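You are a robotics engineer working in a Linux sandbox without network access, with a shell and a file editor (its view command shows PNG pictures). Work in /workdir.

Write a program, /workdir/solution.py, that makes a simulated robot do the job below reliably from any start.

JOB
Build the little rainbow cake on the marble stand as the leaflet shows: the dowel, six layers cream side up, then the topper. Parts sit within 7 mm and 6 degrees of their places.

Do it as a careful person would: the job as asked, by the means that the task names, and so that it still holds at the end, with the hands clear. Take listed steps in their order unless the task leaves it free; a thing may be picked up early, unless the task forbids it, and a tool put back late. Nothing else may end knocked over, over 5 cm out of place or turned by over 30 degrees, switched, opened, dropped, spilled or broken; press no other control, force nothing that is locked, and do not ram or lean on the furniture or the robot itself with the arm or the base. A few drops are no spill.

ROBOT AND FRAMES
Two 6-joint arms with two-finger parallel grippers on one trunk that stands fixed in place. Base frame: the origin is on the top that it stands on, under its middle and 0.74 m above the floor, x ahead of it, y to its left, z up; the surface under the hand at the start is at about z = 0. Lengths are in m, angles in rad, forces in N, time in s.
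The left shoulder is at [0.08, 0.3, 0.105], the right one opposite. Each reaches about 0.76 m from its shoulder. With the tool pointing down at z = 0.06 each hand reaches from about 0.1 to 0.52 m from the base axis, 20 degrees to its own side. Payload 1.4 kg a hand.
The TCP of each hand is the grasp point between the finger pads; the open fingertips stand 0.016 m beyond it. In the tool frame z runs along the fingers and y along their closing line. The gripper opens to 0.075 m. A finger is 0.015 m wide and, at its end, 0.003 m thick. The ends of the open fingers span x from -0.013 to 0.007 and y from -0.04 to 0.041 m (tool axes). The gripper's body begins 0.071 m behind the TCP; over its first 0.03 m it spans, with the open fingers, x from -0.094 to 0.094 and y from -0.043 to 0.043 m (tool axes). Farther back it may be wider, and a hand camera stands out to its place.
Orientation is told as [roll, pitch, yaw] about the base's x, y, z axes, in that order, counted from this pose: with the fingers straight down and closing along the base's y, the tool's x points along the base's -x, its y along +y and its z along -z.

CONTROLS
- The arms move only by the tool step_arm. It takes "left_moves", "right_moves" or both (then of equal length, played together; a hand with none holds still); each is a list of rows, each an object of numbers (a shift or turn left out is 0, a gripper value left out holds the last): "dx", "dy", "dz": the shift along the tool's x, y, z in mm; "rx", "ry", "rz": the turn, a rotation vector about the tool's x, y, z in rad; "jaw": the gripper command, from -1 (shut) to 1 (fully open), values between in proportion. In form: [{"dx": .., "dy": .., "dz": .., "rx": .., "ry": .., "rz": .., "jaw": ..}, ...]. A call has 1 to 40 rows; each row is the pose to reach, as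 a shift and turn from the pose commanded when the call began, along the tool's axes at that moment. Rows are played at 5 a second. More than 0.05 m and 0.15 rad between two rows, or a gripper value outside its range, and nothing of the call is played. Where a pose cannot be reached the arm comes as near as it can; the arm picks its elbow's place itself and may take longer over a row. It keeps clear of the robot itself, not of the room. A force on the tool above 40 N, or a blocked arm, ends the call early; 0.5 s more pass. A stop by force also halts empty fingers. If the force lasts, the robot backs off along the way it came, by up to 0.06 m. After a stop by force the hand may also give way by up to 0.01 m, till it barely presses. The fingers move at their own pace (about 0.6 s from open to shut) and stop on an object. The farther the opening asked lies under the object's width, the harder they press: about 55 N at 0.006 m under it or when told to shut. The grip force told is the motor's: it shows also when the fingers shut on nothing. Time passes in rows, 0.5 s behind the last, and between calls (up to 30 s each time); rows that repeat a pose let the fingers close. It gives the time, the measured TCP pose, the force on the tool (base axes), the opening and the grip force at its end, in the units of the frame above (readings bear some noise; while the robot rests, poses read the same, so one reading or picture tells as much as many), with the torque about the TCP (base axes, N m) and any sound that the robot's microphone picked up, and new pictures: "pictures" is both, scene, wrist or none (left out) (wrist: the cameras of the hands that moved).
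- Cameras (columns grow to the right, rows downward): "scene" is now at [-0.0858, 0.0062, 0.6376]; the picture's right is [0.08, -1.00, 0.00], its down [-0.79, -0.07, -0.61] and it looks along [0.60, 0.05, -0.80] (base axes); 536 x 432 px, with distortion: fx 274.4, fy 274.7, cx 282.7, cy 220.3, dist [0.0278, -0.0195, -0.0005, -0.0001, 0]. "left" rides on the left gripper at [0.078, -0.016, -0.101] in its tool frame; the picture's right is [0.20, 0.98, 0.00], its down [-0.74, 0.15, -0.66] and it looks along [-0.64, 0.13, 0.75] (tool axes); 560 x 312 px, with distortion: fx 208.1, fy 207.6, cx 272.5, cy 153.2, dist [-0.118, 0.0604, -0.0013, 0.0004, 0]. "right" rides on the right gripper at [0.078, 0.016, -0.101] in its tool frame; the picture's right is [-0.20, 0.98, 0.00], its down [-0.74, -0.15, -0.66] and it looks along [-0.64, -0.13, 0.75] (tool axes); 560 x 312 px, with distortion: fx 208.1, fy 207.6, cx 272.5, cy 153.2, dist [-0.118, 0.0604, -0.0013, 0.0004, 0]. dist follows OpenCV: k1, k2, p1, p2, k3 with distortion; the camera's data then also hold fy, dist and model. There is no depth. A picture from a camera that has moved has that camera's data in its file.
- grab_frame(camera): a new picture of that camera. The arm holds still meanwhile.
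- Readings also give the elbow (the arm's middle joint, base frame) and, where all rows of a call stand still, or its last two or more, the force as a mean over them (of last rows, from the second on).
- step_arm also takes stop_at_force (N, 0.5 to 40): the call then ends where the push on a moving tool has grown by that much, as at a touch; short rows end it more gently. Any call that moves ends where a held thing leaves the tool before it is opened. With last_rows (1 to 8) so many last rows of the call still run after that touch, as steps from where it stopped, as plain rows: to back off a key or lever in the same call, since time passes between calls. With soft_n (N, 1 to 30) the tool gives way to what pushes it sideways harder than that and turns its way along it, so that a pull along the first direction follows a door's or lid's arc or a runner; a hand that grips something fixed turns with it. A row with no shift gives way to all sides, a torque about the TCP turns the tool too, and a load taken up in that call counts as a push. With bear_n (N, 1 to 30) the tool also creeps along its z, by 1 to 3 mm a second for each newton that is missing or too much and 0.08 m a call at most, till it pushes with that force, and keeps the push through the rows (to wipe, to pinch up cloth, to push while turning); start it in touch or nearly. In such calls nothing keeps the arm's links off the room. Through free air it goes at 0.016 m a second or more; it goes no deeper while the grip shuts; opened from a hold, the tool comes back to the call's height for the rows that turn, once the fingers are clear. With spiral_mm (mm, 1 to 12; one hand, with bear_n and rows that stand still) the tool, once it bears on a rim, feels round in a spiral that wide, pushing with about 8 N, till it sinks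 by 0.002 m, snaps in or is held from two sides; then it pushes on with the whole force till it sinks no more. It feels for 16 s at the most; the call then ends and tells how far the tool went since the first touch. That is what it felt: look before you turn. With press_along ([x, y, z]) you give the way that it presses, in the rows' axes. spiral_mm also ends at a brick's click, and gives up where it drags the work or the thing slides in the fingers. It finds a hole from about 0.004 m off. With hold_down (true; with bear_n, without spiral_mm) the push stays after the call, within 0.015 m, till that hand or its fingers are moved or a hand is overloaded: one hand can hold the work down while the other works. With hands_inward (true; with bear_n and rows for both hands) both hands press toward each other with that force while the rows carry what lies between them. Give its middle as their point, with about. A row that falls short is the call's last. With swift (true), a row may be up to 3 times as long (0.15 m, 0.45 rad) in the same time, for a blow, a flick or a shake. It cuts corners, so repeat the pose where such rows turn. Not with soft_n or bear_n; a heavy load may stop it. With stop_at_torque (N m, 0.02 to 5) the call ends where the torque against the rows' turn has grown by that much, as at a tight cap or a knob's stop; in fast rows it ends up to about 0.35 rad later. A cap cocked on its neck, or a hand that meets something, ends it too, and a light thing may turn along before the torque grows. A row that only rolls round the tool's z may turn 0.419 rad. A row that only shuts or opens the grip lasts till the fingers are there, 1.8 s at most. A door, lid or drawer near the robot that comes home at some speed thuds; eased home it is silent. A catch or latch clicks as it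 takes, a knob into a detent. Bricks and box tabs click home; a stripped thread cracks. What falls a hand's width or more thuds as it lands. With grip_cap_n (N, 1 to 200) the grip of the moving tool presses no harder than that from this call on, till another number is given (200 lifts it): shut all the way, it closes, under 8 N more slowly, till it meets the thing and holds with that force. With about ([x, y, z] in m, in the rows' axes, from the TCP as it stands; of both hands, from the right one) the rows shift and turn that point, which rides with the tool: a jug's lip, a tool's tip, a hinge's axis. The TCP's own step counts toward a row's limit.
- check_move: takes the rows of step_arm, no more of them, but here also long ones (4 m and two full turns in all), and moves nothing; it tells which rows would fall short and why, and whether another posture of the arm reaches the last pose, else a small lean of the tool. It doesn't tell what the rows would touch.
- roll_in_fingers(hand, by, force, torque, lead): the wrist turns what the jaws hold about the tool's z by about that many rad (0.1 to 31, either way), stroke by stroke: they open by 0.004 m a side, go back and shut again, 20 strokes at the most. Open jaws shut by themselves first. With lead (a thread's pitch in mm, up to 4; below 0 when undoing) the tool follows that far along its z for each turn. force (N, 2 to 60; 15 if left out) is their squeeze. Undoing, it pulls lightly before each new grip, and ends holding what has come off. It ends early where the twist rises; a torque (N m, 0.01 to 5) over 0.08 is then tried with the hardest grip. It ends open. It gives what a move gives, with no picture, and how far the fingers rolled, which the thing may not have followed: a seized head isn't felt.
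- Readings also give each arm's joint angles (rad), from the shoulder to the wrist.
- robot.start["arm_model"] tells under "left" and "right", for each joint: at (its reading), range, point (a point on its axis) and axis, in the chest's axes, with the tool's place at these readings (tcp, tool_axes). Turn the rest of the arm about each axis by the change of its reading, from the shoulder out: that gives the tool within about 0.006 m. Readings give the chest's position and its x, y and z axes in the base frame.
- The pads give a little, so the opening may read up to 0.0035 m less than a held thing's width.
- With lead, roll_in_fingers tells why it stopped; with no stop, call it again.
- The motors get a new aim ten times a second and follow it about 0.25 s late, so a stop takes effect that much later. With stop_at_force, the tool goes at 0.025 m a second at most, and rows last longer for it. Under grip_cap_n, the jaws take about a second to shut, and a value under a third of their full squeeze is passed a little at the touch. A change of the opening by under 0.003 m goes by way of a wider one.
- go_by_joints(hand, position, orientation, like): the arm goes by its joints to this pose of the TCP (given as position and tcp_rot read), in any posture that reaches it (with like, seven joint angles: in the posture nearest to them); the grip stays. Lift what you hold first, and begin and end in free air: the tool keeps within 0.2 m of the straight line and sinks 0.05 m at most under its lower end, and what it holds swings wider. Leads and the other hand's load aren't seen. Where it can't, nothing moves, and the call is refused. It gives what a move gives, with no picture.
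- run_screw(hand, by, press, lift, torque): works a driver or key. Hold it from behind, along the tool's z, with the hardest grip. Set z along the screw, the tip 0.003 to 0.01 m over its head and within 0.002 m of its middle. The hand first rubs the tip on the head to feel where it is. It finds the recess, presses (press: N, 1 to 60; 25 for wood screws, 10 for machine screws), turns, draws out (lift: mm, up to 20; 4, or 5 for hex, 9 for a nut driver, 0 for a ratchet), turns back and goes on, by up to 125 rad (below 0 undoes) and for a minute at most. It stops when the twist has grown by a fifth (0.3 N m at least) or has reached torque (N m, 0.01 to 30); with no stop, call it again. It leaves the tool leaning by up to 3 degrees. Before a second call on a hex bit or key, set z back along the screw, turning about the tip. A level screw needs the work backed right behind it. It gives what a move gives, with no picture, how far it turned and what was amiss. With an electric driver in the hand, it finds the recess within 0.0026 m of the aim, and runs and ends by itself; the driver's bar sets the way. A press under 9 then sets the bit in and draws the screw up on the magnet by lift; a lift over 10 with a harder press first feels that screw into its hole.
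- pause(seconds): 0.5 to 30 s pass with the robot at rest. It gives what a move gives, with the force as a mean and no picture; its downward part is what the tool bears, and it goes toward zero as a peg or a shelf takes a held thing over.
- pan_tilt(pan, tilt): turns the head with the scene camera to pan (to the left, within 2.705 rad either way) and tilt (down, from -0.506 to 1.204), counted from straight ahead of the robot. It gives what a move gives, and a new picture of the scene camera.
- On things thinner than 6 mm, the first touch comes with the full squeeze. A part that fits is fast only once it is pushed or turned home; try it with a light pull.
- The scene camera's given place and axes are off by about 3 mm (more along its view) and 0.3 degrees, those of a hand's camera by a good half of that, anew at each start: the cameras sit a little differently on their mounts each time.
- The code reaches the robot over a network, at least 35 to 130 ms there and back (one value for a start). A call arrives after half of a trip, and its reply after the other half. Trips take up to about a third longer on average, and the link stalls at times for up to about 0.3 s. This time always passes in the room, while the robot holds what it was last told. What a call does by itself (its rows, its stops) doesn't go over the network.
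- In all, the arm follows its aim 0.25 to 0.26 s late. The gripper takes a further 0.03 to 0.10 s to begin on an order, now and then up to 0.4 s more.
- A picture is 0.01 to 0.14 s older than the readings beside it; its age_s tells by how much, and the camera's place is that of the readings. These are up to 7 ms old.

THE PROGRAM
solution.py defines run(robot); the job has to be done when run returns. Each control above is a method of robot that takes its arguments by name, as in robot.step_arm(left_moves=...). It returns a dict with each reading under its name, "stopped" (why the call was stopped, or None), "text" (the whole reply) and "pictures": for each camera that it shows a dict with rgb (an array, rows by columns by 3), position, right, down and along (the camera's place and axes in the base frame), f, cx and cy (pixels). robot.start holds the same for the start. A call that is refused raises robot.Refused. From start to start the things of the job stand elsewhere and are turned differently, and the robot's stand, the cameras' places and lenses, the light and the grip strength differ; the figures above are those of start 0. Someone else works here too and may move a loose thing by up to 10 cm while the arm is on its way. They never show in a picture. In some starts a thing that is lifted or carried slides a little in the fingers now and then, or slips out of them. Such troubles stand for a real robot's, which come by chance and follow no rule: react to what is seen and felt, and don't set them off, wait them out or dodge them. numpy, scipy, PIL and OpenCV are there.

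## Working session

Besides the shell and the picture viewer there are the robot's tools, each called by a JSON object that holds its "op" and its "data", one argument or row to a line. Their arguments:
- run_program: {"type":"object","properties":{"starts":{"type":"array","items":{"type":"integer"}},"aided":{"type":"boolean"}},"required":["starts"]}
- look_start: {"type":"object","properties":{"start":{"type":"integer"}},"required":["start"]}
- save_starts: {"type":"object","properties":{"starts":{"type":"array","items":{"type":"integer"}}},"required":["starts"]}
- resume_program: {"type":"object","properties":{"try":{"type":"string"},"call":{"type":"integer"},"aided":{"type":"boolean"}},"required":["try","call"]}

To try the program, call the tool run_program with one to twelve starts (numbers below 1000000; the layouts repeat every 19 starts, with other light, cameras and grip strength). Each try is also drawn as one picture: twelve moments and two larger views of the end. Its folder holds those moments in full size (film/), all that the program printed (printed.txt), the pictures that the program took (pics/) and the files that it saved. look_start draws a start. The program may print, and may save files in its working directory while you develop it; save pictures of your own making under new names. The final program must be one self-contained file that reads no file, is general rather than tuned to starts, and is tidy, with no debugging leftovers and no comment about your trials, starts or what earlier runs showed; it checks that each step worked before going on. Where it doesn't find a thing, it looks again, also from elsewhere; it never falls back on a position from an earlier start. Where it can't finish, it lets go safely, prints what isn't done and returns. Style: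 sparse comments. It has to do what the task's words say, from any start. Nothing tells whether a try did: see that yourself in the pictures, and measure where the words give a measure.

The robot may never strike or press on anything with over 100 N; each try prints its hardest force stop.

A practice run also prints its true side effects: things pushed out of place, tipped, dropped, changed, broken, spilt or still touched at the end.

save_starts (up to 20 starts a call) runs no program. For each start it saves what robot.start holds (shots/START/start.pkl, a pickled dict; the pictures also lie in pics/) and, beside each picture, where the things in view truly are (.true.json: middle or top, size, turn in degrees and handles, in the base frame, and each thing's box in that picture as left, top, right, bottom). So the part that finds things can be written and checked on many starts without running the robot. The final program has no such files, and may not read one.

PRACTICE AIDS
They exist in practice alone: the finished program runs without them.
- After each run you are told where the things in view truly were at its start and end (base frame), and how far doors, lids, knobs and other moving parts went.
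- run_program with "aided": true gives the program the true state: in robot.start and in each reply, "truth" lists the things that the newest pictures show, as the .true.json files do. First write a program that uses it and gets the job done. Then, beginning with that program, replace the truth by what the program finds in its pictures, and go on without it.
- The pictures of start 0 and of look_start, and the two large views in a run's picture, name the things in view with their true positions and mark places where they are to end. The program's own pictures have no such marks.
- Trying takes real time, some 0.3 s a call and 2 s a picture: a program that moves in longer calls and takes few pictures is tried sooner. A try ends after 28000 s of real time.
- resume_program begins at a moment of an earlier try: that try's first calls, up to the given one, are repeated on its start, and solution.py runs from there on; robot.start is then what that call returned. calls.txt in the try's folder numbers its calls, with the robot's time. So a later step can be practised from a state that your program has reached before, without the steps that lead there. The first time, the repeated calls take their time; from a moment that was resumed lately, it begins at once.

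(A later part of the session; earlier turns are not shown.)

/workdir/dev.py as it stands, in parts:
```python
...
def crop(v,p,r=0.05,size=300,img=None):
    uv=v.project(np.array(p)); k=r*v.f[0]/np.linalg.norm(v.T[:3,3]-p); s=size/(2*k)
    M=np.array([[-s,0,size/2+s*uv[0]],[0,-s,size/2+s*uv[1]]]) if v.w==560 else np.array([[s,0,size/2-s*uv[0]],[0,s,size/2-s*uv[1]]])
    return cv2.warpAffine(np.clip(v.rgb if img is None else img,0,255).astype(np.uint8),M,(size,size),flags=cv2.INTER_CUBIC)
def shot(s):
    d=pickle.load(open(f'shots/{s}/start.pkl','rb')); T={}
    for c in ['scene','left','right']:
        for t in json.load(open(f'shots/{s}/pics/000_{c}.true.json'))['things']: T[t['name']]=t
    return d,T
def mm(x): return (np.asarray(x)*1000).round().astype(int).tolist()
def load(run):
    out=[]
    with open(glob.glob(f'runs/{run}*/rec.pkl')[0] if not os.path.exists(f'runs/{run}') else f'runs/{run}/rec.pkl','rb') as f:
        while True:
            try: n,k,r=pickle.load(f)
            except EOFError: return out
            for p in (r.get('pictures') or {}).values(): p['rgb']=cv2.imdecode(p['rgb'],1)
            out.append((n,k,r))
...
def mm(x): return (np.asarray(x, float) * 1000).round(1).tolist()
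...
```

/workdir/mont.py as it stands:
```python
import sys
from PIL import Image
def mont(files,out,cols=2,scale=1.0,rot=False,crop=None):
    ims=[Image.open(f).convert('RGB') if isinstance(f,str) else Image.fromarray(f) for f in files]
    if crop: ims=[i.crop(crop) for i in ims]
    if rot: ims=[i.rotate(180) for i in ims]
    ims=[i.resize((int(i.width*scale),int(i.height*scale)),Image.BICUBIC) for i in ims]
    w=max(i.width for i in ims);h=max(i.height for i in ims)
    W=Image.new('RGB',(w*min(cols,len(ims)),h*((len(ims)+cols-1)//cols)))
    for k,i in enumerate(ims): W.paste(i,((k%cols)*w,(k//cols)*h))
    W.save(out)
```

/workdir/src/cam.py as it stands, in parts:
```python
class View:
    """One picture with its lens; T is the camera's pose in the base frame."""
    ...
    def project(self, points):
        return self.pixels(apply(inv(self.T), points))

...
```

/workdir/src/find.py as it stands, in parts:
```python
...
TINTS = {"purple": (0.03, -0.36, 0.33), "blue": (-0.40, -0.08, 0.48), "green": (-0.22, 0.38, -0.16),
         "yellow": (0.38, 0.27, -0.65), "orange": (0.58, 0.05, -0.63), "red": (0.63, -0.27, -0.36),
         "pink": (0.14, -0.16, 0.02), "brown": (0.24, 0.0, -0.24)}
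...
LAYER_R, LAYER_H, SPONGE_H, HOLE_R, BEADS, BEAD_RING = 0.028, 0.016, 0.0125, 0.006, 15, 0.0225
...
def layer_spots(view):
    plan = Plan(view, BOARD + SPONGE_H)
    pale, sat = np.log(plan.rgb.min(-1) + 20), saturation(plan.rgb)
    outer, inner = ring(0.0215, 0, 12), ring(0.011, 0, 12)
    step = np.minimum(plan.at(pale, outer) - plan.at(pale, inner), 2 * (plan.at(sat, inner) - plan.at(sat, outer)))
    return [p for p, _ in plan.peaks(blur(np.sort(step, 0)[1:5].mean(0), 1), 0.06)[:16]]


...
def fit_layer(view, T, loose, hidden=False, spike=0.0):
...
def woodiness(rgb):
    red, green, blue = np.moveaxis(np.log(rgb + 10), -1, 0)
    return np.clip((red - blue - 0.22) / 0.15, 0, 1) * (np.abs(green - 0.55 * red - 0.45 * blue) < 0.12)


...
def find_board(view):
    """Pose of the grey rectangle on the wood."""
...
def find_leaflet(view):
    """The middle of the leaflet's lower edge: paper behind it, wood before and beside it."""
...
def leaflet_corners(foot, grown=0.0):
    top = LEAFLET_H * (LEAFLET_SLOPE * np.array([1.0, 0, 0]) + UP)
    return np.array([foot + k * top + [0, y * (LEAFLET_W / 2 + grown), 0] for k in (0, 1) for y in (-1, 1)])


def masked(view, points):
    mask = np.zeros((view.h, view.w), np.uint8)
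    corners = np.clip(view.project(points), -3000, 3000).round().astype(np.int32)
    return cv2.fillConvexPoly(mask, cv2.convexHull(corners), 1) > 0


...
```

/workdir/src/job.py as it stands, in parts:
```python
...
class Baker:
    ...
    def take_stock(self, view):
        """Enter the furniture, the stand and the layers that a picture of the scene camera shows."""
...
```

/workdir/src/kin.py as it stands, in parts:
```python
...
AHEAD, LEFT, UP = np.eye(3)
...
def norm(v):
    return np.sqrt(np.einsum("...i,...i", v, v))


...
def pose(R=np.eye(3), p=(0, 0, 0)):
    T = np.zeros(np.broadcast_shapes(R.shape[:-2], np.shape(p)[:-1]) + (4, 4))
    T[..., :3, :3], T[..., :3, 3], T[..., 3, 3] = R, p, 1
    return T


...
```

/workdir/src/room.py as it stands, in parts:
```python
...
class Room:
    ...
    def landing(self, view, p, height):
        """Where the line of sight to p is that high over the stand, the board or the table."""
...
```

```bash
cd /workdir && cat src/arm.py src/kin.py; cat dev.py; cat t26.py
```

```text
# One finger's outline in the tool's axes, y counted from its pad.
TIP_BACK, TIP_PAD, TIP_OUT = (-0.0065, 0, 0.016), (0.0063, 0, 0.016), (0.0063, 0.0027, 0.016)
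WAIST, SHOULDER, BACK = (0.0068, 0.0071, -0.0114), (0.0069, 0.0232, -0.05), (-0.0463, 0, -0.04)
ROOT_PAD, ROOT_OUT, ROOT_BACK = (0.007, 0, -0.071), (0.007, 0.025, -0.071), (-0.068, 0, -0.071)
WIDE, NARROW, PALM = 0.075, 0.004, -0.066
# The command's lead at which each joint breaks free; the signs keep the tool's own swing small.
STICTION = np.array([0.012, 0.024, -0.027, 0.026, 0.022, 0.016])
WEIGHTS = np.array([0, 0, 11, 7, 2.5, 4, 8])
LEVERS = (np.triu(np.tile(WEIGHTS, (7, 1))) - np.diag(np.cumsum(WEIGHTS[::-1])[::-1]))[:6]
ERROR_MEAN = np.r_[np.zeros(18), [-0.004, -0.001, -0.001, -0.004, -0.004, -0.005], np.zeros(6)]
ERROR_SPREAD = np.repeat([0.05, 0.05, 0.02, 0.02, 0.008, 0.008, 0.002, 0.002, 0.001, 0.004], 3)


def on_finger(points, opening, side):
    return (np.array(points) + [0, opening / 2, 0]) * [1, side, 1]


def hand_points():
    """Points on the shut hand's surface in the tool's axes, and how each moves as it opens."""
    edges = [(TIP_BACK, ROOT_BACK), (TIP_PAD, ROOT_PAD), (TIP_OUT, WAIST), (WAIST, SHOULDER), (SHOULDER, ROOT_OUT),
             ((-0.0065, 0.0027, 0.016), (-0.075, 0.022, -0.071)), (ROOT_OUT, (-0.075, 0.022, -0.071))]
    finger = np.vstack([np.linspace(a, b, 1 + int(norm(np.subtract(a, b)) / 0.016), False) for a, b in edges])
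    body = grid(np.linspace(-0.094, 0.007, 5), np.linspace(-0.045, 0.045, 4), (-0.07, -0.1)).T
    wrist = np.vstack([ring(0.04, z, 8) - [0.044, 0, 0] for z in (-0.13, -0.165, -0.2)])
    camera = np.vstack([grid((0.07, 0.097), (-0.03, 0, 0.03), (-0.09, -0.125)).T, grid((0.03, 0.05), [0], [-0.105]).T])
    points = np.vstack([finger, finger * [1, -1, 1], body, wrist, camera])
    return points, along(LEFT, np.repeat([0.5, -0.5, 0], [len(finger), len(finger), len(points) - 2 * len(finger)]))


HAND, HAND_OPENS = hand_points()


class Arm:
    """One arm. Joint angles are as read; tool() and solve() add the errors that the pictures have shown."""

    def __init__(self, side, start):
        chest = pose(np.array(start["chest axes"]).T, start["chest position"])
        self.side, self.chain = side, Chain(start["arm_model"][side], chest)
        self.errors, self.aim, self.load = ERROR_MEAN.copy(), None, np.zeros((0, 3))
        self.read(start)
        self.lens = View(start["pictures"][side])
        self.told_mount = self.mount = inv(self.chain.fk(self.q)) @ self.lens.told
        self.droop = np.array([0.002, 0.002, 0.006, 0, 0, 0.001])

    def read(self, reply):
        axes = Rotation.from_euler("xyz", reply[self.side + "_tcp_rot"]).as_matrix() @ TOOL_DOWN
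        self.q = self.chain.ik(pose(axes, reply[self.side + "_position"]))
        self.opening = reply[self.side + "_opening"]
        self.lag = np.zeros(6) if self.aim is None else np.clip((self.aim - self.q) / np.abs(0.6 * STICTION), -1, 1)

    def terms(self, q, lag=0.0):
        """How zero offset, gain, sag and backlash add to the joint angles."""
        T, points, axes = self.chain.frames(q)
        masses = np.concatenate([points, apply(T, [-0.035, 0, -0.09])[..., None, :]], -2)
        torque = (np.cross(UP, LEVERS @ masses) * axes).sum(-1)
        return np.stack(np.broadcast_arrays(1.0, q - self.chain.at, torque, lag), -2)

    def slack(self, terms):
        return (terms * self.errors[:24].reshape(4, 6)).sum(-2)

    def twist(self):
        return pose(rot(self.errors[27:]), self.errors[24:27])

    def tool(self, q=None):
        q, lag = (self.q, self.lag) if q is None else (q, 0.0)
        return self.chain.fk(q + self.slack(self.terms(q, lag))) @ self.twist()

    def solve(self, T, margin=0.07):
        """Joint angles for a pose or a stack of them; NaN where they are out of reach."""
        q = true = self.chain.ik(T @ inv(self.twist()))
        for _ in range(3):
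            q = true - self.slack(self.terms(q))
        return np.where(self.leeway(q).min(-1, keepdims=True) > margin, q, np.nan)

    def leeway(self, q):
        return np.minimum(q - np.maximum(self.chain.low, [-1.6, -1.3, 0.3, -2, 0.25, -3]),
                          np.minimum(self.chain.high, [2.0, 2, 2.8, 2, 2.9, 3]) - q)

    def strain(self, q):
        tight = np.maximum(1 - self.leeway(q) / [0.3, 0.3, 0.6, 0.3, 0.3, 0.3], 0)
        strain = (tight ** 2).sum(-1) + 0.6 * (q[..., 4] - np.pi / 2) ** 2 + 0.2 * q[..., 5] ** 2
        return np.where(np.isnan(strain), np.inf, strain)

    def body(self, q, opening=None):
        """Points on the hand, the links and the load, in the base frame."""
        T, joints = self.tool(q), self.chain.frames(q)[1]
        spine = np.concatenate([np.linspace(joints[..., i, :], joints[..., i + 1, :], 5, axis=-2) for i in (1, 2)], -2)
        links = (spine[..., None, :] + 0.04 * np.vstack([np.eye(3), -np.eye(3)])).reshape(q.shape[:-1] + (60, 3))
        hand = HAND + np.multiply.outer(self.opening if opening is None else opening, HAND_OPENS)
        return np.concatenate([apply(T, hand), links, apply(T, self.load)], -2)

    def own_mask(self, opening):
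        mask = np.zeros((self.lens.h, self.lens.w), np.uint8)
        pieces = [[TIP_BACK, TIP_PAD, TIP_OUT, WAIST, ROOT_PAD, ROOT_BACK], [WAIST, SHOULDER, ROOT_OUT, ROOT_PAD, BACK]]
        pieces = [on_finger(p, opening, side) for p in pieces for side in (1, -1)]
        for piece in pieces + [grid((0.007, -0.07), (-0.05, 0.05), (PALM, -0.1)).T]:
            corners = self.lens.pixels(apply(inv(self.mount), piece)).round().astype(np.int32)
            cv2.fillConvexPoly(mask, cv2.convexHull(corners), 1)
        return cv2.dilate(mask, np.ones((5, 5))) > 0

    def view(self, picture):
        view = View(picture)
        self.q = self.chain.ik(view.told @ inv(self.told_mount))
        view.arm, view.q, view.lag, view.opening = self, self.q, self.lag, self.opening
        view.T = self.tool() @ self.mount
        view.robot |= self.own_mask(self.opening)
        return view

    def find_mount(self, views):
        """Shift the camera on its mount till the fingers' edges lie where the pictures show them."""
        edges = [(BACK, TIP_BACK, 6), (TIP_PAD, TIP_OUT, 2), (TIP_OUT, WAIST, 3), (WAIST, SHOULDER, 5)]
        points, ahead = [], []
        for side in (1, -1):
            for a, b, n in edges:
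                a, b = on_finger([a, b], views[0].opening, side)
                points.extend(np.linspace(a, b, n + 2)[1:-1])
                ahead.extend([unit(b - a) * side * 1e-4] * n)

        def drawn(shift, offset=0):
            return self.lens.pixels(apply(inv(shifted(self.told_mount, shift * 1e-3)), np.add(points, offset)))

        shift = np.zeros(3)
        for reach in (9, 4):
            uv = drawn(shift)
            normal = unit(drawn(shift, ahead) - uv)[:, ::-1] * [1, -1]
            steps = np.arange(-reach, reach, 0.25)
            u, v = np.moveaxis(uv[:, None] + steps[:, None] * normal[:, None], -1, 0).astype(np.float32)
            profile = np.mean([cv2.remap(view.rgb.max(-1), u, v, cv2.INTER_LINEAR) for view in views], 0)
            seen = uv + steps[ndimage.gaussian_filter1d(profile, 3, order=1).argmax(1), None] * normal
            shift = least_squares(lambda s: np.r_[((drawn(s) - seen) * normal).sum(1) / 0.4, s / 1.5], shift,
                                  loss="soft_l1").x
        self.mount = shifted(self.told_mount, shift * 1e-3)


class Calibration:
    """Fits both arms' errors and the places of landmarks to all that the hand cameras have seen."""

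    def __init__(self, arms):
        self.arms, self.sightings = arms, []
        self.mean, self.spread = np.tile(ERROR_MEAN, 2), np.tile(ERROR_SPREAD, 2)
        self.x = self.mean.copy()

    def landmark(self, p, spread):
        self.mean, self.spread, self.x = np.r_[self.mean, p], np.r_[self.spread, spread], np.r_[self.x, p]
        return slice(len(self.x) - 3, len(self.x))

    def add(self, view, marks):
        """marks: (landmark, place as the view shows it, whether its size told its distance)."""
        if marks:
            marks = [(mark, apply(inv(view.T), p), ranged) for mark, p, ranged in marks]
            self.sightings.append((view.arm, view.q, view.arm.terms(view.q, view.lag), marks))

    def solve(self, tolerances=(20, 8, 4, 4)):
        for tolerance in tolerances:
            H = np.diag(self.spread ** -2)
            g = H @ (self.mean - self.x)
            for arm, q, terms, marks in self.sightings:
                T, joints = arm.chain.jacobian(q + arm.slack(terms))
                camera, first = T @ arm.twist() @ arm.mount, 30 * self.arms.index(arm)
                effects = np.c_[np.tile(joints, 4) * terms.ravel(), np.kron(np.eye(2), T[:3, :3])]
                J, miss, play = np.zeros((3 * len(marks), len(self.x))), [], []
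                for rows, (mark, local, ranged) in zip(np.split(J, len(marks)), marks):
                    far, ray = norm(local), unit(camera[:3, :3] @ local)
                    depth = np.outer(ray, ray)
                    W = (np.eye(3) - depth) / (0.002 * far) + ranged * depth / (0.025 * far ** 2 + 0.005 * far)
                    p = apply(camera, local if ranged else unit(local) * norm(self.x[mark] - camera[:3, 3]))
                    W /= np.sqrt(1 + (norm(W @ (self.x[mark] - p)) / tolerance) ** 2)
                    moved = W @ np.c_[np.eye(3), np.cross(p - T[:3, 3], np.eye(3))]
                    rows[:, first:first + 30], rows[:, mark] = moved @ effects, -W
                    miss.extend(W @ (self.x[mark] - p))
                    play.extend(moved @ joints * 0.0015)
                weighted = J.T @ np.linalg.inv(np.eye(len(J)) + np.dot(play, np.transpose(play)))
                H, g = H + weighted @ J, g + weighted @ miss
            self.x = self.x + np.linalg.solve(H, g)
            self.arms[0].errors, self.arms[1].errors = self.x[:30], self.x[30:60]


class Trouble(Exception):
    """A step did not work."""


class Rig:
    """Plays joint paths through step_arm and keeps track of what was commanded."""

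    def __init__(self, robot):
        self.robot = robot
        self.arms = [Arm(side, robot.start) for side in ("left", "right")]

    def other(self, arm):
        return self.arms[1 - self.arms.index(arm)]

    def call(self, control, **arguments):
        try:
            reply = getattr(self.robot, control)(**arguments)
        except self.robot.Refused as refusal:
            raise Trouble(f"refused: {refusal}") from refusal
        for arm in self.arms:
            arm.read(reply)
        return reply

    def anchor(self, arm, q):
        """Command an absolute pose, so that the rows that follow have a known origin."""
        arm.aim = np.clip(q, arm.chain.low + 0.01, arm.chain.high - 0.01)
        T = arm.chain.fk(arm.aim)
        angles = Rotation.from_matrix(T[:3, :3] @ TOOL_DOWN).as_euler("xyz")
        self.call("go_by_joints", hand=arm.side, position=T[:3, 3].tolist(), orientation=angles.tolist(),
                  like=np.insert(arm.aim, 2, 0).tolist())

    def play(self, paths, opening=None):
        """Follow a path for each arm; the fingers go to the opening over the last rows."""
        if any(np.isnan(path).any() for path in paths.values()):
            raise Trouble("a move is out of reach")
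        count = max(len(path) for path in paths.values())
        for first in range(0, count, 40):
            moves, before, numbers = {}, [arm.aim for arm in paths], range(first, min(first + 40, count))
            for arm, path in paths.items():
                path = np.take(path, numbers, 0, mode="clip")
                steps, arm.aim = inv(arm.chain.fk(arm.aim)) @ arm.chain.fk(path), path[-1]
                rows = np.c_[steps[:, :3, 3] * 1000, rotvec(steps[:, :3, :3])].tolist()
                for number, row in zip(numbers, rows):
                    row += [] if opening is None or number < count - 4 else [float(2 * opening / WIDE - 1)]
                moves[arm.side + "_moves"] = [dict(zip(("dx", "dy", "dz", "rx", "ry", "rz", "jaw"), row)) for row in rows]
            try:
                reply = self.call("step_arm", **moves)
            except Trouble:
                for arm, aim in zip(paths, before):
                    arm.aim = aim
                raise
            if reply["stopped"] or "out of reach" in reply["text"]:
                for arm in paths:
                    self.anchor(arm, arm.q)
                raise Trouble(reply["stopped"] or "a move fell short")

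    def move(self, arm, *paths, opening=None):
        self.play({arm: np.vstack(paths)}, opening)

    def settle(self, arm, *paths):
        """Follow the paths, then let a dying swing leave the joints at their end despite friction."""
        rows = np.vstack(paths)
        aim = rows[-1] - arm.droop
        self.move(arm, rows[:-1], shaken([aim] * 18, 1.25, 0.45), aim)
        arm.droop += 0.4 * np.clip(np.nan_to_num(arm.solve(arm.tool(), -1) - rows[-1]), -0.006, 0.006)

    def glide(self, arm, goal, step=0.008):
        self.move(arm, shaken(line(arm, arm.tool(), goal, step)))

    def grip(self, arm, opening):
        self.move(arm, [arm.aim] * 2, opening=opening)

    def look(self, arm):
        return arm.view(self.robot.grab_frame(camera=arm.side)["pictures"][arm.side])

    def overlook(self, pan):
        return View(self.call("pan_tilt", pan=pan, tilt=0.95)["pictures"]["scene"])


def spaced(arm, corners, step=0.035, angle=0.11):
    """Joint rows through these corners, no farther apart than a row may be."""
    rows = []
    for a, b in zip(corners, corners[1:]):
        poses = arm.chain.fk(np.linspace(a, b, 9))
        moves = inv(poses[:-1]) @ poses[1:]
        most = max(norm(moves[:, :3, 3]).max() / step, norm(rotvec(moves[:, :3, :3])).max() / angle)
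        rows.extend(np.linspace(a, b, int(np.ceil(8 * most - 0.02)) + 1)[1:])
    return np.array(rows[:-1] + [corners[-1]])


def line(arm, start, goal, step=0.008):
    """Joint rows that carry the tool straight from one pose to another."""
    shift, twist = goal[:3, 3] - start[:3, 3], rotvec(goal[:3, :3] @ start[:3, :3].T)
    parts = np.linspace(0, 1, 2 + int(max(norm(shift) / step, norm(twist) / 0.03)))[1:]
    return arm.solve(pose(turn(twist, parts) @ start[:3, :3], start[:3, 3] + along(shift, parts)), 0.035)


def shaken(rows, first=1.0, last=1.0):
    """The same rows with a swing laid over them that keeps the joints from sticking."""
    sides = (-1) ** (np.arange(len(rows)) // 2)
    return np.vstack([rows + along(STICTION, np.linspace(first, last, len(rows)) * sides), rows[-1]])
import itertools

import cv2
import numpy as np
from scipy import ndimage
from scipy.optimize import least_squares
from scipy.spatial import cKDTree
from scipy.spatial.transform import Rotation

AHEAD, LEFT, UP = np.eye(3)
TOOL_DOWN = np.diag([-1.0, 1.0, -1.0])
MOVING = [0, 1, 3, 4, 5, 6]


def norm(v):
    return np.sqrt(np.einsum("...i,...i", v, v))


def unit(v):
    return v / norm(v)[..., None]


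def along(axis, amount):
    return np.asarray(amount, float)[..., None] * axis


def rot(v):
    v = np.asarray(v, float)
    angle = norm(v)[..., None, None] + 1e-12
    K = v[..., [[0, 2, 1], [2, 0, 0], [1, 0, 0]]] * [[0, -1, 1], [1, 0, -1], [-1, 1, 0]] / angle
    return np.eye(3) + np.sin(angle) * K + (1 - np.cos(angle)) * K @ K


def turn(axis, angle):
    return rot(along(axis, angle))


def rotvec(R):
    return Rotation.from_matrix(R).as_rotvec()


def swing(a, b):
    """The shortest turn that takes direction a to b."""
    axis = np.cross(a, b) + 1e-12 * AHEAD
    return turn(unit(axis), np.arctan2(norm(axis), a @ b))


def angle_about(axis, a, b):
    flat = (a * b).sum(-1) - (a * axis).sum(-1) * (b * axis).sum(-1)
    return np.arctan2((np.cross(a, b) * axis).sum(-1), flat)


def times(R, v):
    return np.einsum("...ij,...j->...i", R, v)


def pose(R=np.eye(3), p=(0, 0, 0)):
    T = np.zeros(np.broadcast_shapes(R.shape[:-2], np.shape(p)[:-1]) + (4, 4))
    T[..., :3, :3], T[..., :3, 3], T[..., 3, 3] = R, p, 1
    return T


def inv(T):
    back = np.swapaxes(T[..., :3, :3], -1, -2)
    return pose(back, -times(back, T[..., :3, 3]))


def apply(T, points):
    """Points moved by a pose, or by each of a stack of poses."""
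    if T.ndim == 2 or np.ndim(points) == 1:
        return times(T[..., :3, :3], points) + T[..., :3, 3]
    return points @ np.swapaxes(T[..., :3, :3], -1, -2) + T[..., None, :3, 3]


def shifted(T, d):
    return pose(T[..., :3, :3], T[..., :3, 3] + d)


def circle(n, whole=2 * np.pi):
    return np.arange(n) * whole / n


def ring(radius, z, n):
    a = circle(n)
    return np.stack([radius * np.cos(a), radius * np.sin(a), np.full(n, z)], 1)


def grid(*values):
    return np.array(list(itertools.product(*values))).T


def tool_axes(heading, lean):
    """Fingers down, their tips swung out by lean toward the heading."""
    return turn(UP, heading) @ turn(-LEFT, lean) @ TOOL_DOWN


class Chain:
    """A turning foot, three parallel hinges and two wrist axes that cross."""

    def __init__(self, model, chest):
        self.at = np.array(model["at"])[MOVING]
        self.low, self.high = np.array(model["range"])[MOVING].T
        self.points = apply(chest, np.array(model["point"])[MOVING])
        self.axes = unit(np.array(model["axis"])[MOVING] @ chest[:3, :3].T)
        self.tool = chest @ pose(rot(rotvec(np.array(model["tool_axes"]).T)), model["tcp"])
        self.foot = self.points[0]
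        self.points[4] += self.axes[4] * ((self.points[5] - self.points[4]) @ self.axes[4])

    def frames(self, q):
        turns = turn(self.axes, q - self.at)
        steps = pose(turns, self.points - times(turns, self.points))
        for i in range(1, 6):
            steps[..., i, :, :] = steps[..., i - 1, :, :] @ steps[..., i, :, :]
        R = steps[..., :3, :3]
        return steps[..., 5, :, :] @ self.tool, times(R, self.points) + steps[..., :3, 3], times(R, self.axes)

    def fk(self, q):
        return self.frames(q)[0]

    def jacobian(self, q):
        T, points, axes = self.frames(q)
        return T, np.vstack([np.cross(axes, T[:3, 3] - points).T, axes.T])

    def bearing(self, p):
        return angle_about(UP, AHEAD, p - self.foot)

    def ik(self, goal):
        """Joint angles for the goal, limits aside; NaN where it is too far."""
        _, shoulder, elbow, wrist, cross, _ = self.points
        spin, hinge, _, _, side, roll = self.axes
        moved = goal @ inv(self.tool)
        heading = angle_about(spin, cross - self.foot, apply(moved, cross) - self.foot)
        moved = pose(turn(spin, -heading), self.foot) @ shifted(moved, -self.foot)
        new_roll = moved[..., :3, :3] @ roll
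        new_side = unit(np.cross(hinge, new_roll)) * np.sign(np.cross(hinge, roll) @ side)
        pitch = angle_about(hinge, side, new_side)
        span = apply(moved, cross) - turn(hinge, pitch) @ (cross - wrist) - shoulder
        upper, fore = elbow - shoulder, wrist - elbow
        cosine = (norm(span) ** 2 - upper @ upper - fore @ fore) / (2 * norm(upper) * norm(fore))
        bend = np.arccos(np.where(np.abs(cosine) < 1, cosine, np.nan)) - angle_about(hinge, upper, fore)
        lift = angle_about(hinge, upper + turn(hinge, bend) @ fore, span)
        return self.at + np.stack([heading, lift, bend, pitch - lift - bend,
                                   angle_about(new_side, turn(hinge, pitch) @ roll, new_roll),
                                   angle_about(new_roll, new_side, moved[..., :3, :3] @ side)], -1)
import os; os.environ["OMP_NUM_THREADS"]=os.environ["OPENBLAS_NUM_THREADS"]="1"; import cv2; cv2.setNumThreads(1)
import pickle,glob,json,sys,time,os
from mont import mont
for f in ['kin','cam']+[x for x in ['render','find','topper','arm','room','parts','plan','job'] if os.path.exists(f'src/{x}.py')]: exec(compile(open(f'src/{f}.py').read(),f'src/{f}.py','exec'))
np.set_printoptions(precision=4,suppress=True,linewidth=200)
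def crop(v,p,r=0.05,size=300,img=None):
    uv=v.project(np.array(p)); k=r*v.f[0]/np.linalg.norm(v.T[:3,3]-p); s=size/(2*k)
    M=np.array([[-s,0,size/2+s*uv[0]],[0,-s,size/2+s*uv[1]]]) if v.w==560 else np.array([[s,0,size/2-s*uv[0]],[0,s,size/2-s*uv[1]]])
    return cv2.warpAffine(np.clip(v.rgb if img is None else img,0,255).astype(np.uint8),M,(size,size),flags=cv2.INTER_CUBIC)
def shot(s):
    d=pickle.load(open(f'shots/{s}/start.pkl','rb')); T={}
    for c in ['scene','left','right']:
        for t in json.load(open(f'shots/{s}/pics/000_{c}.true.json'))['things']: T[t['name']]=t
    return d,T
def mm(x): return (np.asarray(x)*1000).round().astype(int).tolist()
def load(run):
    out=[]
    with open(glob.glob(f'runs/{run}*/rec.pkl')[0] if not os.path.exists(f'runs/{run}') else f'runs/{run}/rec.pkl','rb') as f:
        while True:
            try: n,k,r=pickle.load(f)
            except EOFError: return out
            for p in (r.get('pictures') or {}).values(): p['rgb']=cv2.imdecode(p['rgb'],1)
            out.append((n,k,r))
class Replay:
    """Feeds recorded replies back, in order."""
    class Refused(Exception): pass
    class End(BaseException): pass
    def __init__(s,run,upto=10**9):
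        s.R=load(run); s.start=s.R[0][2]; s.n=0; s.truth={t['name']:t for t in s.start.get('truth') or []}; s.upto=upto; s.t=0
        globals()['_REC']=s
    def __getattr__(s,name):
        def call(**k):
            if s.n+1>=len(s.R) or s.n>=s.upto or s.R[s.n+1][0]!=name: raise s.End(f'{s.n} {name}')
            s.n+=1; r=s.R[s.n][2]; s.t=r.get('t',s.t)
            for t in r.get('truth') or []: s.truth[t['name']]=t
            if 'refused' in r: raise s.Refused(r['refused'])
            return r
        return call
def log(*a): print('[%d]'%_REC.n,*a)
def truth(part):
    t = _REC.truth.get({'dowel': 'cake dowel', 'topper': 'rainbow topper'}.get(part.name, part.name + ' sponge layer'))
    return ('TRUE', [round(x * 1000) for x in t['centre']], t.get('tilt'), t.get('yaw')) if t else ''
def mm(x): return (np.asarray(x, float) * 1000).round(1).tolist()
def outline(v,shape,T,r=0.07,size=380,at=None,col=(255,0,0)):
    p=apply(T,shape.hull).mean(0) if at is None else at
    im=crop(v,p,r,size); uv=v.project(p); s=size/(2*r*v.f[0]/np.linalg.norm(v.T[:3,3]-p))*(-1 if v.w==560 else 1)
    g=np.stack(np.meshgrid(np.arange(size),np.arange(size)),-1); C=inv(T)@v.T
    d,n,k=shape.cast(C[:3,3],v.rays((g-size/2)/s+uv).reshape(-1,3)@C[:3,:3].T)
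    m=(k>=0).reshape(size,size).astype(np.uint8); e=(m-cv2.erode(m,np.ones((3,3))))>0
    e&=((g.sum(-1)//4)%2==0); im[e]=col
    return im
class _REC: n=0
COL=np.array([[235,235,235],[190,190,190],[120,80,40],[120,40,160],[30,70,200],[30,150,50],[230,210,20],[240,130,20],[210,30,30]],np.uint8)
def drawing(v,shape,T,r=0.05,size=200):
    p=apply(T,TOPPER_MIDDLE)
    im=crop(v,p,r,size); uv=v.project(p); s=size/(2*r*v.f[0]/np.linalg.norm(v.T[:3,3]-p))*(-1 if v.w==560 else 1)
    g=np.stack(np.meshgrid(np.arange(size),np.arange(size)),-1); C=inv(T)@v.T
    d,n,k=shape.cast(C[:3,3],v.rays((g-size/2)/s+uv).reshape(-1,3)@C[:3,:3].T); k=k.reshape(size,size)
    b=im.copy(); b[k>=0]=COL[k[k>=0]]
    return np.hstack([im,b])
def checkpoint(b): pass
def trouble_hook(b): pass
def state(run,k=-1):
    import types
    m=sys.modules['sol']=types.ModuleType('sol'); m.__dict__.update(globals())
    f=sorted(glob.glob(f'runs/{run}*/state_*.pkl'),key=lambda f:float(f.split('state_')[1][:-4]))[k]
    return pickle.load(open(f,'rb'))[0]
from dev import *
ims=[]
for run in ['008_start11','008_start16','008_start2','011_start4','012_start8']:
    R=load(run); b=Baker(Replay(run))
    for n,k,r in R:
        if n=='pan_tilt':
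            v=View(r['pictures']['scene']); t=time.time(); b.take_stock(v); b.search(b.parts[0],v); b.search(b.parts[-1],v)
            tr=shot(int(run.split('start')[1]))[1]; c=b.room.things.get('cloth')
            print(run,k,round(time.time()-t,1),'board',tr['grey backdrop board']['centre'],'cloth',c and (mm(c.hull.mean(0)),mm(c.half)),tr.get('tea towel',{}).get('centre'),tr.get('tea towel',{}).get('size'),'leaflet',tr['rainbow cake leaflet']['centre']); break
    m=b.covered(v,['topper','stand']); im=v.rgb.copy(); im[m]=im[m]*.6+[0,0,100]; ims.append(im.clip(0,255).astype(np.uint8)); ims.append(crop(v,np.array(tr['rainbow topper']['centre']),.1,432))
    hid=b.covered(v,['topper','stand']); print('   spots',[(mm(p[:2]),round(guess_topper(v,p,.024,hid)[0].match)) for p in topper_spots(v,hid)])
mont(ims[:6],'v/a.png',4,.9)
```

```bash
cd /workdir && ls runs; ls runs/012_start8 runs/012_start8/film; mkdir -p old_states && mv runs/012_start8/state_*.pkl old_states/ ; ls runs/*/state_* 2>/dev/null; cat t24.py t25.py ed.py; cat shots/2/pics/000_scene.true.json | head -c 3000
```

```text
002_start1
003_start0
004_start0
005_start8
006_start8
007_start14
007_start3
007_start8
008_start11
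008_start16
008_start2
009_start4
009_start8
010_start4
010_start8
011_start4
011_start8
012_start8
runs/012_start8:
calls.txt
film
film.png
log.txt
pics
printed.txt
rec.pkl
solution.py
state_104.0.pkl
state_165.5.pkl
state_206.8.pkl
state_252.0.pkl
state_297.2.pkl
state_339.5.pkl
state_58.1.pkl

runs/012_start8/film:
00_0s.png
01_15s.png
02_35s.png
03_68s.png
04_87s.png
05_107s.png
06_130s.png
07_158s.png
08_196s.png
09_243s.png
10_288s.png
11_340s.png
from dev import *
import dev
tops=pickle.load(open('top_scene.pkl','rb'))
class Fake:
    def __init__(s,d): s.start=d
def setup(s):
    d,T=shot(s); b=Baker(Fake(d)); th=b.room.things
    def P(n,z=None):
        t=T[n]; return pose(turn(UP,np.radians(t['yaw'])),t['centre'])
    st=np.array(T['marble cake stand']['centre'])*[1,1,0]+STAND_TOP*UP
    b.placed=7; b.note_cake(st); b.room.board=Box(P('grey backdrop board'),BOARD_HALF)
    if 'dowel rest' in T: th['rest']=Box(P('dowel rest'),np.array(T['dowel rest']['size'])/2)
    for n in ('pink','brown'):
        if n+' sponge layer' in T: th[n]=Cylinder(pose(p=np.array(T[n+' sponge layer']['centre'])-.008*UP),LAYER_R,LAYER_H)
    c=np.array(T['rainbow cake leaflet']['centre']); sl=np.arctan(LEAFLET_SLOPE)
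    th['leaflet']=Box(pose(rot([0,sl,0]),c),np.array([.004,.21,.148]))
    return b,T,st+POLE*UP
if __name__=='__main__':
  for s in range(19):
    b,T,mouth=setup(s); p=b.parts[-1]; tt=T['rainbow topper']
    if tt['tilt']==0 and s>2: continue
    lo=0.008*(tt['foot_top_z'][0]>-.0135)
    for k,T0 in enumerate([tops[s]] if s not in (0,11) else [pose(R,np.array(tt['centre'])-R@(.0305*UP)) for R in tipped(circle(6),np.radians(tt['tilt']),np.pi/2)]):
        p.T=shifted(T0,(lo-apply(T0,p.shape.hull)[:,2].min())*UP)
        t=time.time(); P=Planner(b.room,p,mouth); t1=time.time(); o=P.choose()
        print(s,tt['tilt'],'to',round(np.degrees(np.arctan2(p.T[1,2],p.T[0,2]))),round(o.cost,1),o.arm and (o.arm.side,mm(p.widths[o.index]),round(np.degrees(p.lean[o.index])),mm(o.T[:3,3]),o.T[:3,2].round(2)),round(t1-t,1),round(time.time()-t1,1))
from t24 import *
for s in (11,14):
    b,T,mouth=setup(s); p=b.parts[-1]; P=Planner(b.room,p,mouth)
    print(s,mm(mouth),[(a.side,[(round(np.degrees(l)),round(float(P.onward[a][(p.lean==l)&(p.widths>.01)].min()),1)) for l in LEANS[::1] if np.isfinite(P.onward[a][p.lean==l]).any()]) for a in b.arms])
    for place in P.free_places(b.arms[1]):
        out=[]
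        for to in circle(12):
            R=tipped(to,ON_ARCH,np.pi/2); T0=pose(R,place-R@p.middle); p.T=shifted(T0,(place[2]-apply(T0,p.shape.hull)[:,2].min())*UP)
            o=P.choose(); out.append((round(np.degrees(to)),round(float(P.direct(p.T).cost),1),round(float(o.cost),1)))
        print(mm(place),out)
# flipped layers
for s in (0,8,11):
    b,T,mouth=setup(s); p=b.parts[2]; P=Planner(b.room,p,mouth)
    for xy in [(.2,-.2),(.3,-.25),(.25,.2),(.42,.25),(.55,-.3),(.2,.12)]:
        z=BOARD*(b.room.off_board(np.r_[xy,0])<0)
        p.T=pose(turn(AHEAD,np.pi),(*xy,z+LAYER_H)); t=time.time(); o=P.choose(); print(s,xy,round(o.cost,1),o.arm and (round(np.degrees(p.lean[o.index])),mm(o.T[:3,2])),round(time.time()-t,1))
def sub(f,a,b,n=1):
    s=open(f).read(); assert s.count(a)>=1,(f,a); open(f,'w').write(s.replace(a,b) if n==0 else s.replace(a,b,n))
def cut(f,start,end=None,new=''):
    s=open(f).read(); i=s.index(start); j=s.index(end,i+1) if end else len(s)
    open(f,'w').write(s[:i]+new+s[j:]); return s[i:j]
{"time_s": 0.0, "things": [{"name": "marble cake stand", "centre": [0.341, 0.02, 0.025], "size": [0.15, 0.15, 0.034], "yaw": -90.0, "tilt": 0, "foot_top_z": [0.008, 0.042], "box": [241, 198, 289, 239]}, {"name": "cake dowel", "centre": [0.451, -0.15, 0.074], "size": [0.01, 0.01, 0.119], "yaw": -90.0, "tilt": 0, "foot_top_z": [0.014, 0.133], "box": [312, 166, 318, 189]}, {"name": "purple sponge layer", "centre": [0.256, 0.298, 0.017], "size": [0.056, 0.056, 0.016], "yaw": 61.0, "tilt": 0, "foot_top_z": [0.009, 0.025], "box": [161, 241, 182, 261]}, {"name": "blue sponge layer", "centre": [0.516, -0.016, 0.013], "size": [0.056, 0.056, 0.016], "yaw": 122.0, "tilt": 12, "foot_top_z": [-0.002, 0.029], "box": [266, 176, 282, 188]}, {"name": "green sponge layer", "centre":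 [0.192, 0.098, 0.016], "size": [0.056, 0.056, 0.016], "yaw": 162.0, "tilt": 0, "foot_top_z": [0.008, 0.025], "box": [229, 257, 249, 276]}, {"name": "yellow sponge layer", "centre": [0.587, -0.161, 0.008], "size": [0.056, 0.056, 0.016], "yaw": 108.0, "tilt": 0, "foot_top_z": [0.0, 0.016], "box": [304, 161, 317, 173]}, {"name": "orange sponge layer", "centre": [0.195, 0.006, 0.016], "size": [0.056, 0.056, 0.016], "yaw": 170.0, "tilt": 0, "foot_top_z": [0.008, 0.024], "box": [262, 253, 282, 273]}, {"name": "red sponge layer", "centre": [0.342, 0.183, 0.017], "size": [0.056, 0.056, 0.016], "yaw": -134.0, "tilt": 0, "foot_top_z": [0.009, 0.025], "box": [204, 216, 224, 232]}, {"name": "rainbow topper", "centre": [0.391, -0.15, 0.039], "size": [0.05, 0.05, 0.061], "yaw": -131.0, "tilt": 0, "foot_top_z": [0.008, 0.069], "box": [308, 194, 324, 208]}, {"name": "pink sponge layer", "centre": [0.351, -0.25, 0.016], "size": [0.056, 0.056, 0.016], "yaw": -90.0, "tilt": 0, "foot_top_z": [0.008, 0.024], "box": [339, 206, 357, 222]}, {"name": "dowel rest", "centre": [0.451, -0.18, 0.023], "size": [0.12, 0.05, 0.03], "yaw": -90.0, "tilt": 0, "foot_top_z": [0.008, 0.038], "box": [304, 181, 341, 199]}, {"name": "brown sponge layer", "centre": [0.256, -0.25, 0.016], "size": [0.056, 0.056, 0.016], "yaw": -90.0, "tilt": 0, "foot_top_z": [0.008, 0.024], "box": [346, 230, 365, 248]}, {"name": "rainbow cake leaflet", "centre": [0.616, 0.26, 0.133], "size": [0.42, 0.193, 0.265], "yaw": -90.0, "tilt": 0, "foot_top_z": [0.0, 0.265], "box": [121, 88, 256, 189]}, {"name": "tea towel", "centre": [0.284, 0.496, 0.021], "corners": [[0.163, 0.447, 0.004], [0.268, 0.369, 0.015], [0.421, 0.523, 0.019], [0.372, 0.581, 0.016]], "top_z": 0.072, "own_corners": [[0.403, 0.516, 0.001], [0.276, 0.57, 0.001], [0.216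, 0.429, 0.001], [0.245, 0.386, 0.0]], "lies_open": 0.22, "box": [74, 225, 148, 286]}, {"name": "grey backdrop board", "centre": [0.341, 0.02, 0.004], "size": [0.74, 0.32, 0.008], "yaw": -90.0, "tilt": 0, "foot_top_z": [0.0, 0.009], "box": [139, 180, 393, 278]}]}
```

View /workdir/v/a.png

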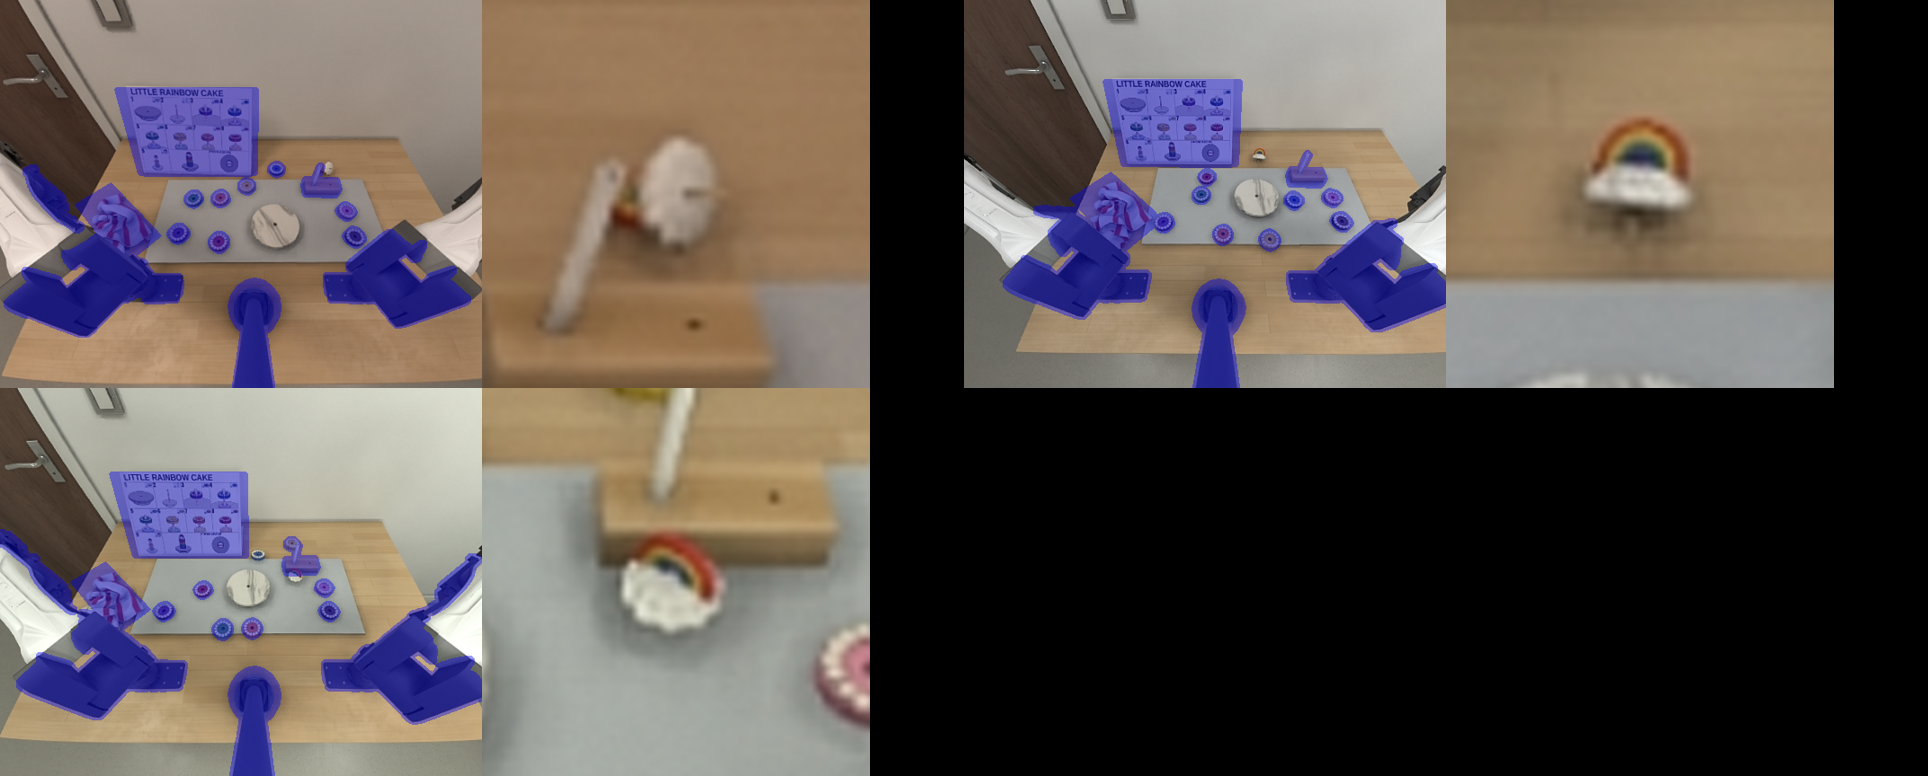

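```bash
cd /workdir && cat > t27.py <<'EOF'
from dev import *
import dev
dev.log=lambda *a:None
class Fake:
    def __init__(s,d): s.start=d
def views():
    for run in ['008_start11','008_start16','008_start2','011_start4','012_start8','007_start14','007_start3']:
        R=load(run); s=int(run.split('start')[1])
        for n,k,r in R:
            if n=='pan_tilt': yield run,s,R[0][2],View(r['pictures']['scene']); break
    for s in range(20):
        d,T=shot(s); yield 'shot',s,d,View(d['pictures']['scene'])
if __name__=='__main__':
  for run,s,d,v in views():
    b=Baker(Fake(d)); T=shot(s)[1]; t=time.time(); b.take_stock(v)
    miss=[]
    for n in TINTS:
        tt=T.get(n+' sponge layer')
        if tt and n not in b.room.things:
            c=np.array(tt['centre']); uv=v.project(c).astype(int)
            sp=min(layer_spots(v),key=lambda p:norm(p-c)); f=fit_layer(v,pose(p=b.room.landing(v,sp,SPONGE_H)-SPONGE_H*UP),([0.01,0.01,0.0005],0.2))
            miss.append((n,mm(c),tt['tilt'],'robot' if v.robot[uv[1]-6:uv[1]+7,uv[0]-6:uv[0]+7].any() else ('spot',mm(norm(sp-c)),f.name,round(f.match,2),{k:x.round() for k,x in f.colours.items() if k<2})))
    print(run,s,round(time.time()-t,1),miss)
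EOF
python3 t27.py
```

```text
008_start11 11 1.5 []
008_start16 16 1.4 []
008_start2 2 1.5 [('blue', [516.0, -16.0, 13.0], 12, ('spot', 125.5, None, np.float32(0.8), {np.int64(0): array([135., 107.,  72.]), np.int64(1): array([135., 116.,  92.])}))]
011_start4 4 1.3 []
012_start8 8 1.5 []Traceback (most recent call last):
  File "/workdir/t27.py", line 14, in <module>
    for run,s,d,v in views():
                     ~~~~~^^
  File "/workdir/t27.py", line 8, in views
    R=load(run); s=int(run.split('start')[1])
  File "/workdir/dev.py", line 18, in load
    with open(glob.glob(f'runs/{run}*/rec.pkl')[0] if not os.path.exists(f'runs/{run}') else f'runs/{run}/rec.pkl','rb') as f:
         ~~~~^^^^^^^^^^^^^^^^^^^^^^^^^^^^^^^^^^^^^^^^^^^^^^^^^^^^^^^^^^^^^^^^^^^^^^^^^^^^^^^^^^^^^^^^^^^^^^^^^^^^^^^^^^^
FileNotFoundError: [Errno 2] No such file or directory: 'runs/007_start14/rec.pkl'
```

```bash
cd /workdir && sed -i "s/,'007_start14','007_start3'//" t27.py && python3 t27.py | sed 's/np\.[a-z]*[0-9]*//g' | cut -c1-330
```

```text
008_start11 11 1.4 []
008_start16 16 1.3 []
008_start2 2 1.4 [('blue', [516.0, -16.0, 13.0], 12, ('spot', 125.5, None, (0.8), {(0): array([135., 107.,  72.]), (1): array([135., 116.,  92.])}))]
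011_start4 4 1.4 []
012_start8 8 1.4 []
shot 0 1.2 []
shot 1 1.2 []
shot 2 1.3 [('blue', [516.0, -16.0, 13.0], 12, ('spot', 125.5, None, (0.76), {(0): array([131., 101.,  67.]), (1): array([126., 108.,  84.])}))]
shot 3 1.3 []
shot 4 1.3 []
shot 5 1.3 []
shot 6 1.2 []
shot 7 1.3 []
shot 8 1.1 []
shot 9 1.1 []
shot 10 1.1 []
shot 11 1.2 []
shot 12 1.6 []
shot 13 1.7 []
shot 14 1.5 []Traceback (most recent call last):
  File "/workdir/t27.py", line 21, in <module>
    sp=min(layer_spots(v),key=lambda p:norm(p-c)); f=fit_layer(v,pose(p=b.room.landing(v,sp,SPONGE_H)-SPONGE_H*UP),([0.01,0.01,0.0005],0.2))
                                                                        ~~~~~~~~~~~~~~^^^^^^^^^^^^^^^
  File "src/room.py", line 56, in landing
    outward = self.off_board(view.at_height(uv, BOARD + height))
  File "src/room.py", line 48, in off_board
    return outside(np.abs(apply(self.board.back, p))[..., :2] - BOARD_HALF[:2])
                                ^^^^^^^^^^^^^^^
AttributeError: 'NoneType' object has no attribute 'back'
```

```bash
cd /workdir && cat > t28.py <<'EOF'
from t27 import *
ims=[]
for run,s,d,v in views():
    if s==2:
        c=np.array([.516,-.016,.016]); ims.append(crop(v,c,.07,400,np.where(v.robot[...,None],[0,0,255],v.rgb)))
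        lf=find_leaflet(v); m=masked(v,leaflet_corners(lf[0],.02)); ims.append(crop(v,c,.07,400,np.where(m[...,None],v.rgb*.5,v.rgb)))
        print(lf,[mm(p) for p in layer_spots(v)])
    if s>=15 and run=='shot':
        bb=find_board(v); print(s,bb and bb.match)
        if not bb: ims.append(v.rgb.astype(np.uint8)); ims.append(np.repeat((woodiness(v.rgb)*255).astype(np.uint8)[...,None],3,2))
mont(ims,'v/a.png',4,.9)
EOF
python3 t28.py
```

```text
(array([0.52 , 0.26 , 0.002]), np.float32(1.7719651)) [[195.0, 7.5, 20.5], [342.5, 185.0, 20.5], [580.0, -157.5, 20.5], [257.5, 300.0, 20.5], [192.5, 100.0, 20.5], [257.5, -247.5, 20.5], [585.0, 302.5, 20.5], [300.0, 540.0, 20.5], [355.0, -250.0, 20.5], [712.5, 360.0, 20.5], [715.0, 237.5, 20.5], [430.0, -150.0, 20.5], [267.5, 392.5, 20.5], [545.0, -142.5, 20.5], [722.5, 262.5, 20.5], [655.0, 110.0, 20.5]]
(array([0.52 , 0.26 , 0.002]), np.float32(1.611924)) [[342.5, 185.0, 20.5], [195.0, 7.5, 20.5], [580.0, -157.5, 20.5], [255.0, 300.0, 20.5], [192.5, 100.0, 20.5], [257.5, -250.0, 20.5], [355.0, -250.0, 20.5], [715.0, 240.0, 20.5], [430.0, -150.0, 20.5], [425.0, -130.0, 20.5], [542.5, -152.5, 20.5], [265.0, 390.0, 20.5], [715.0, 117.5, 20.5], [655.0, 110.0, 20.5], [470.0, -132.5, 20.5], [657.5, 255.0, 20.5]]
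15 None
16 0.37024656
17 0.42252973
18 0.5116293
19 0.43170235
```

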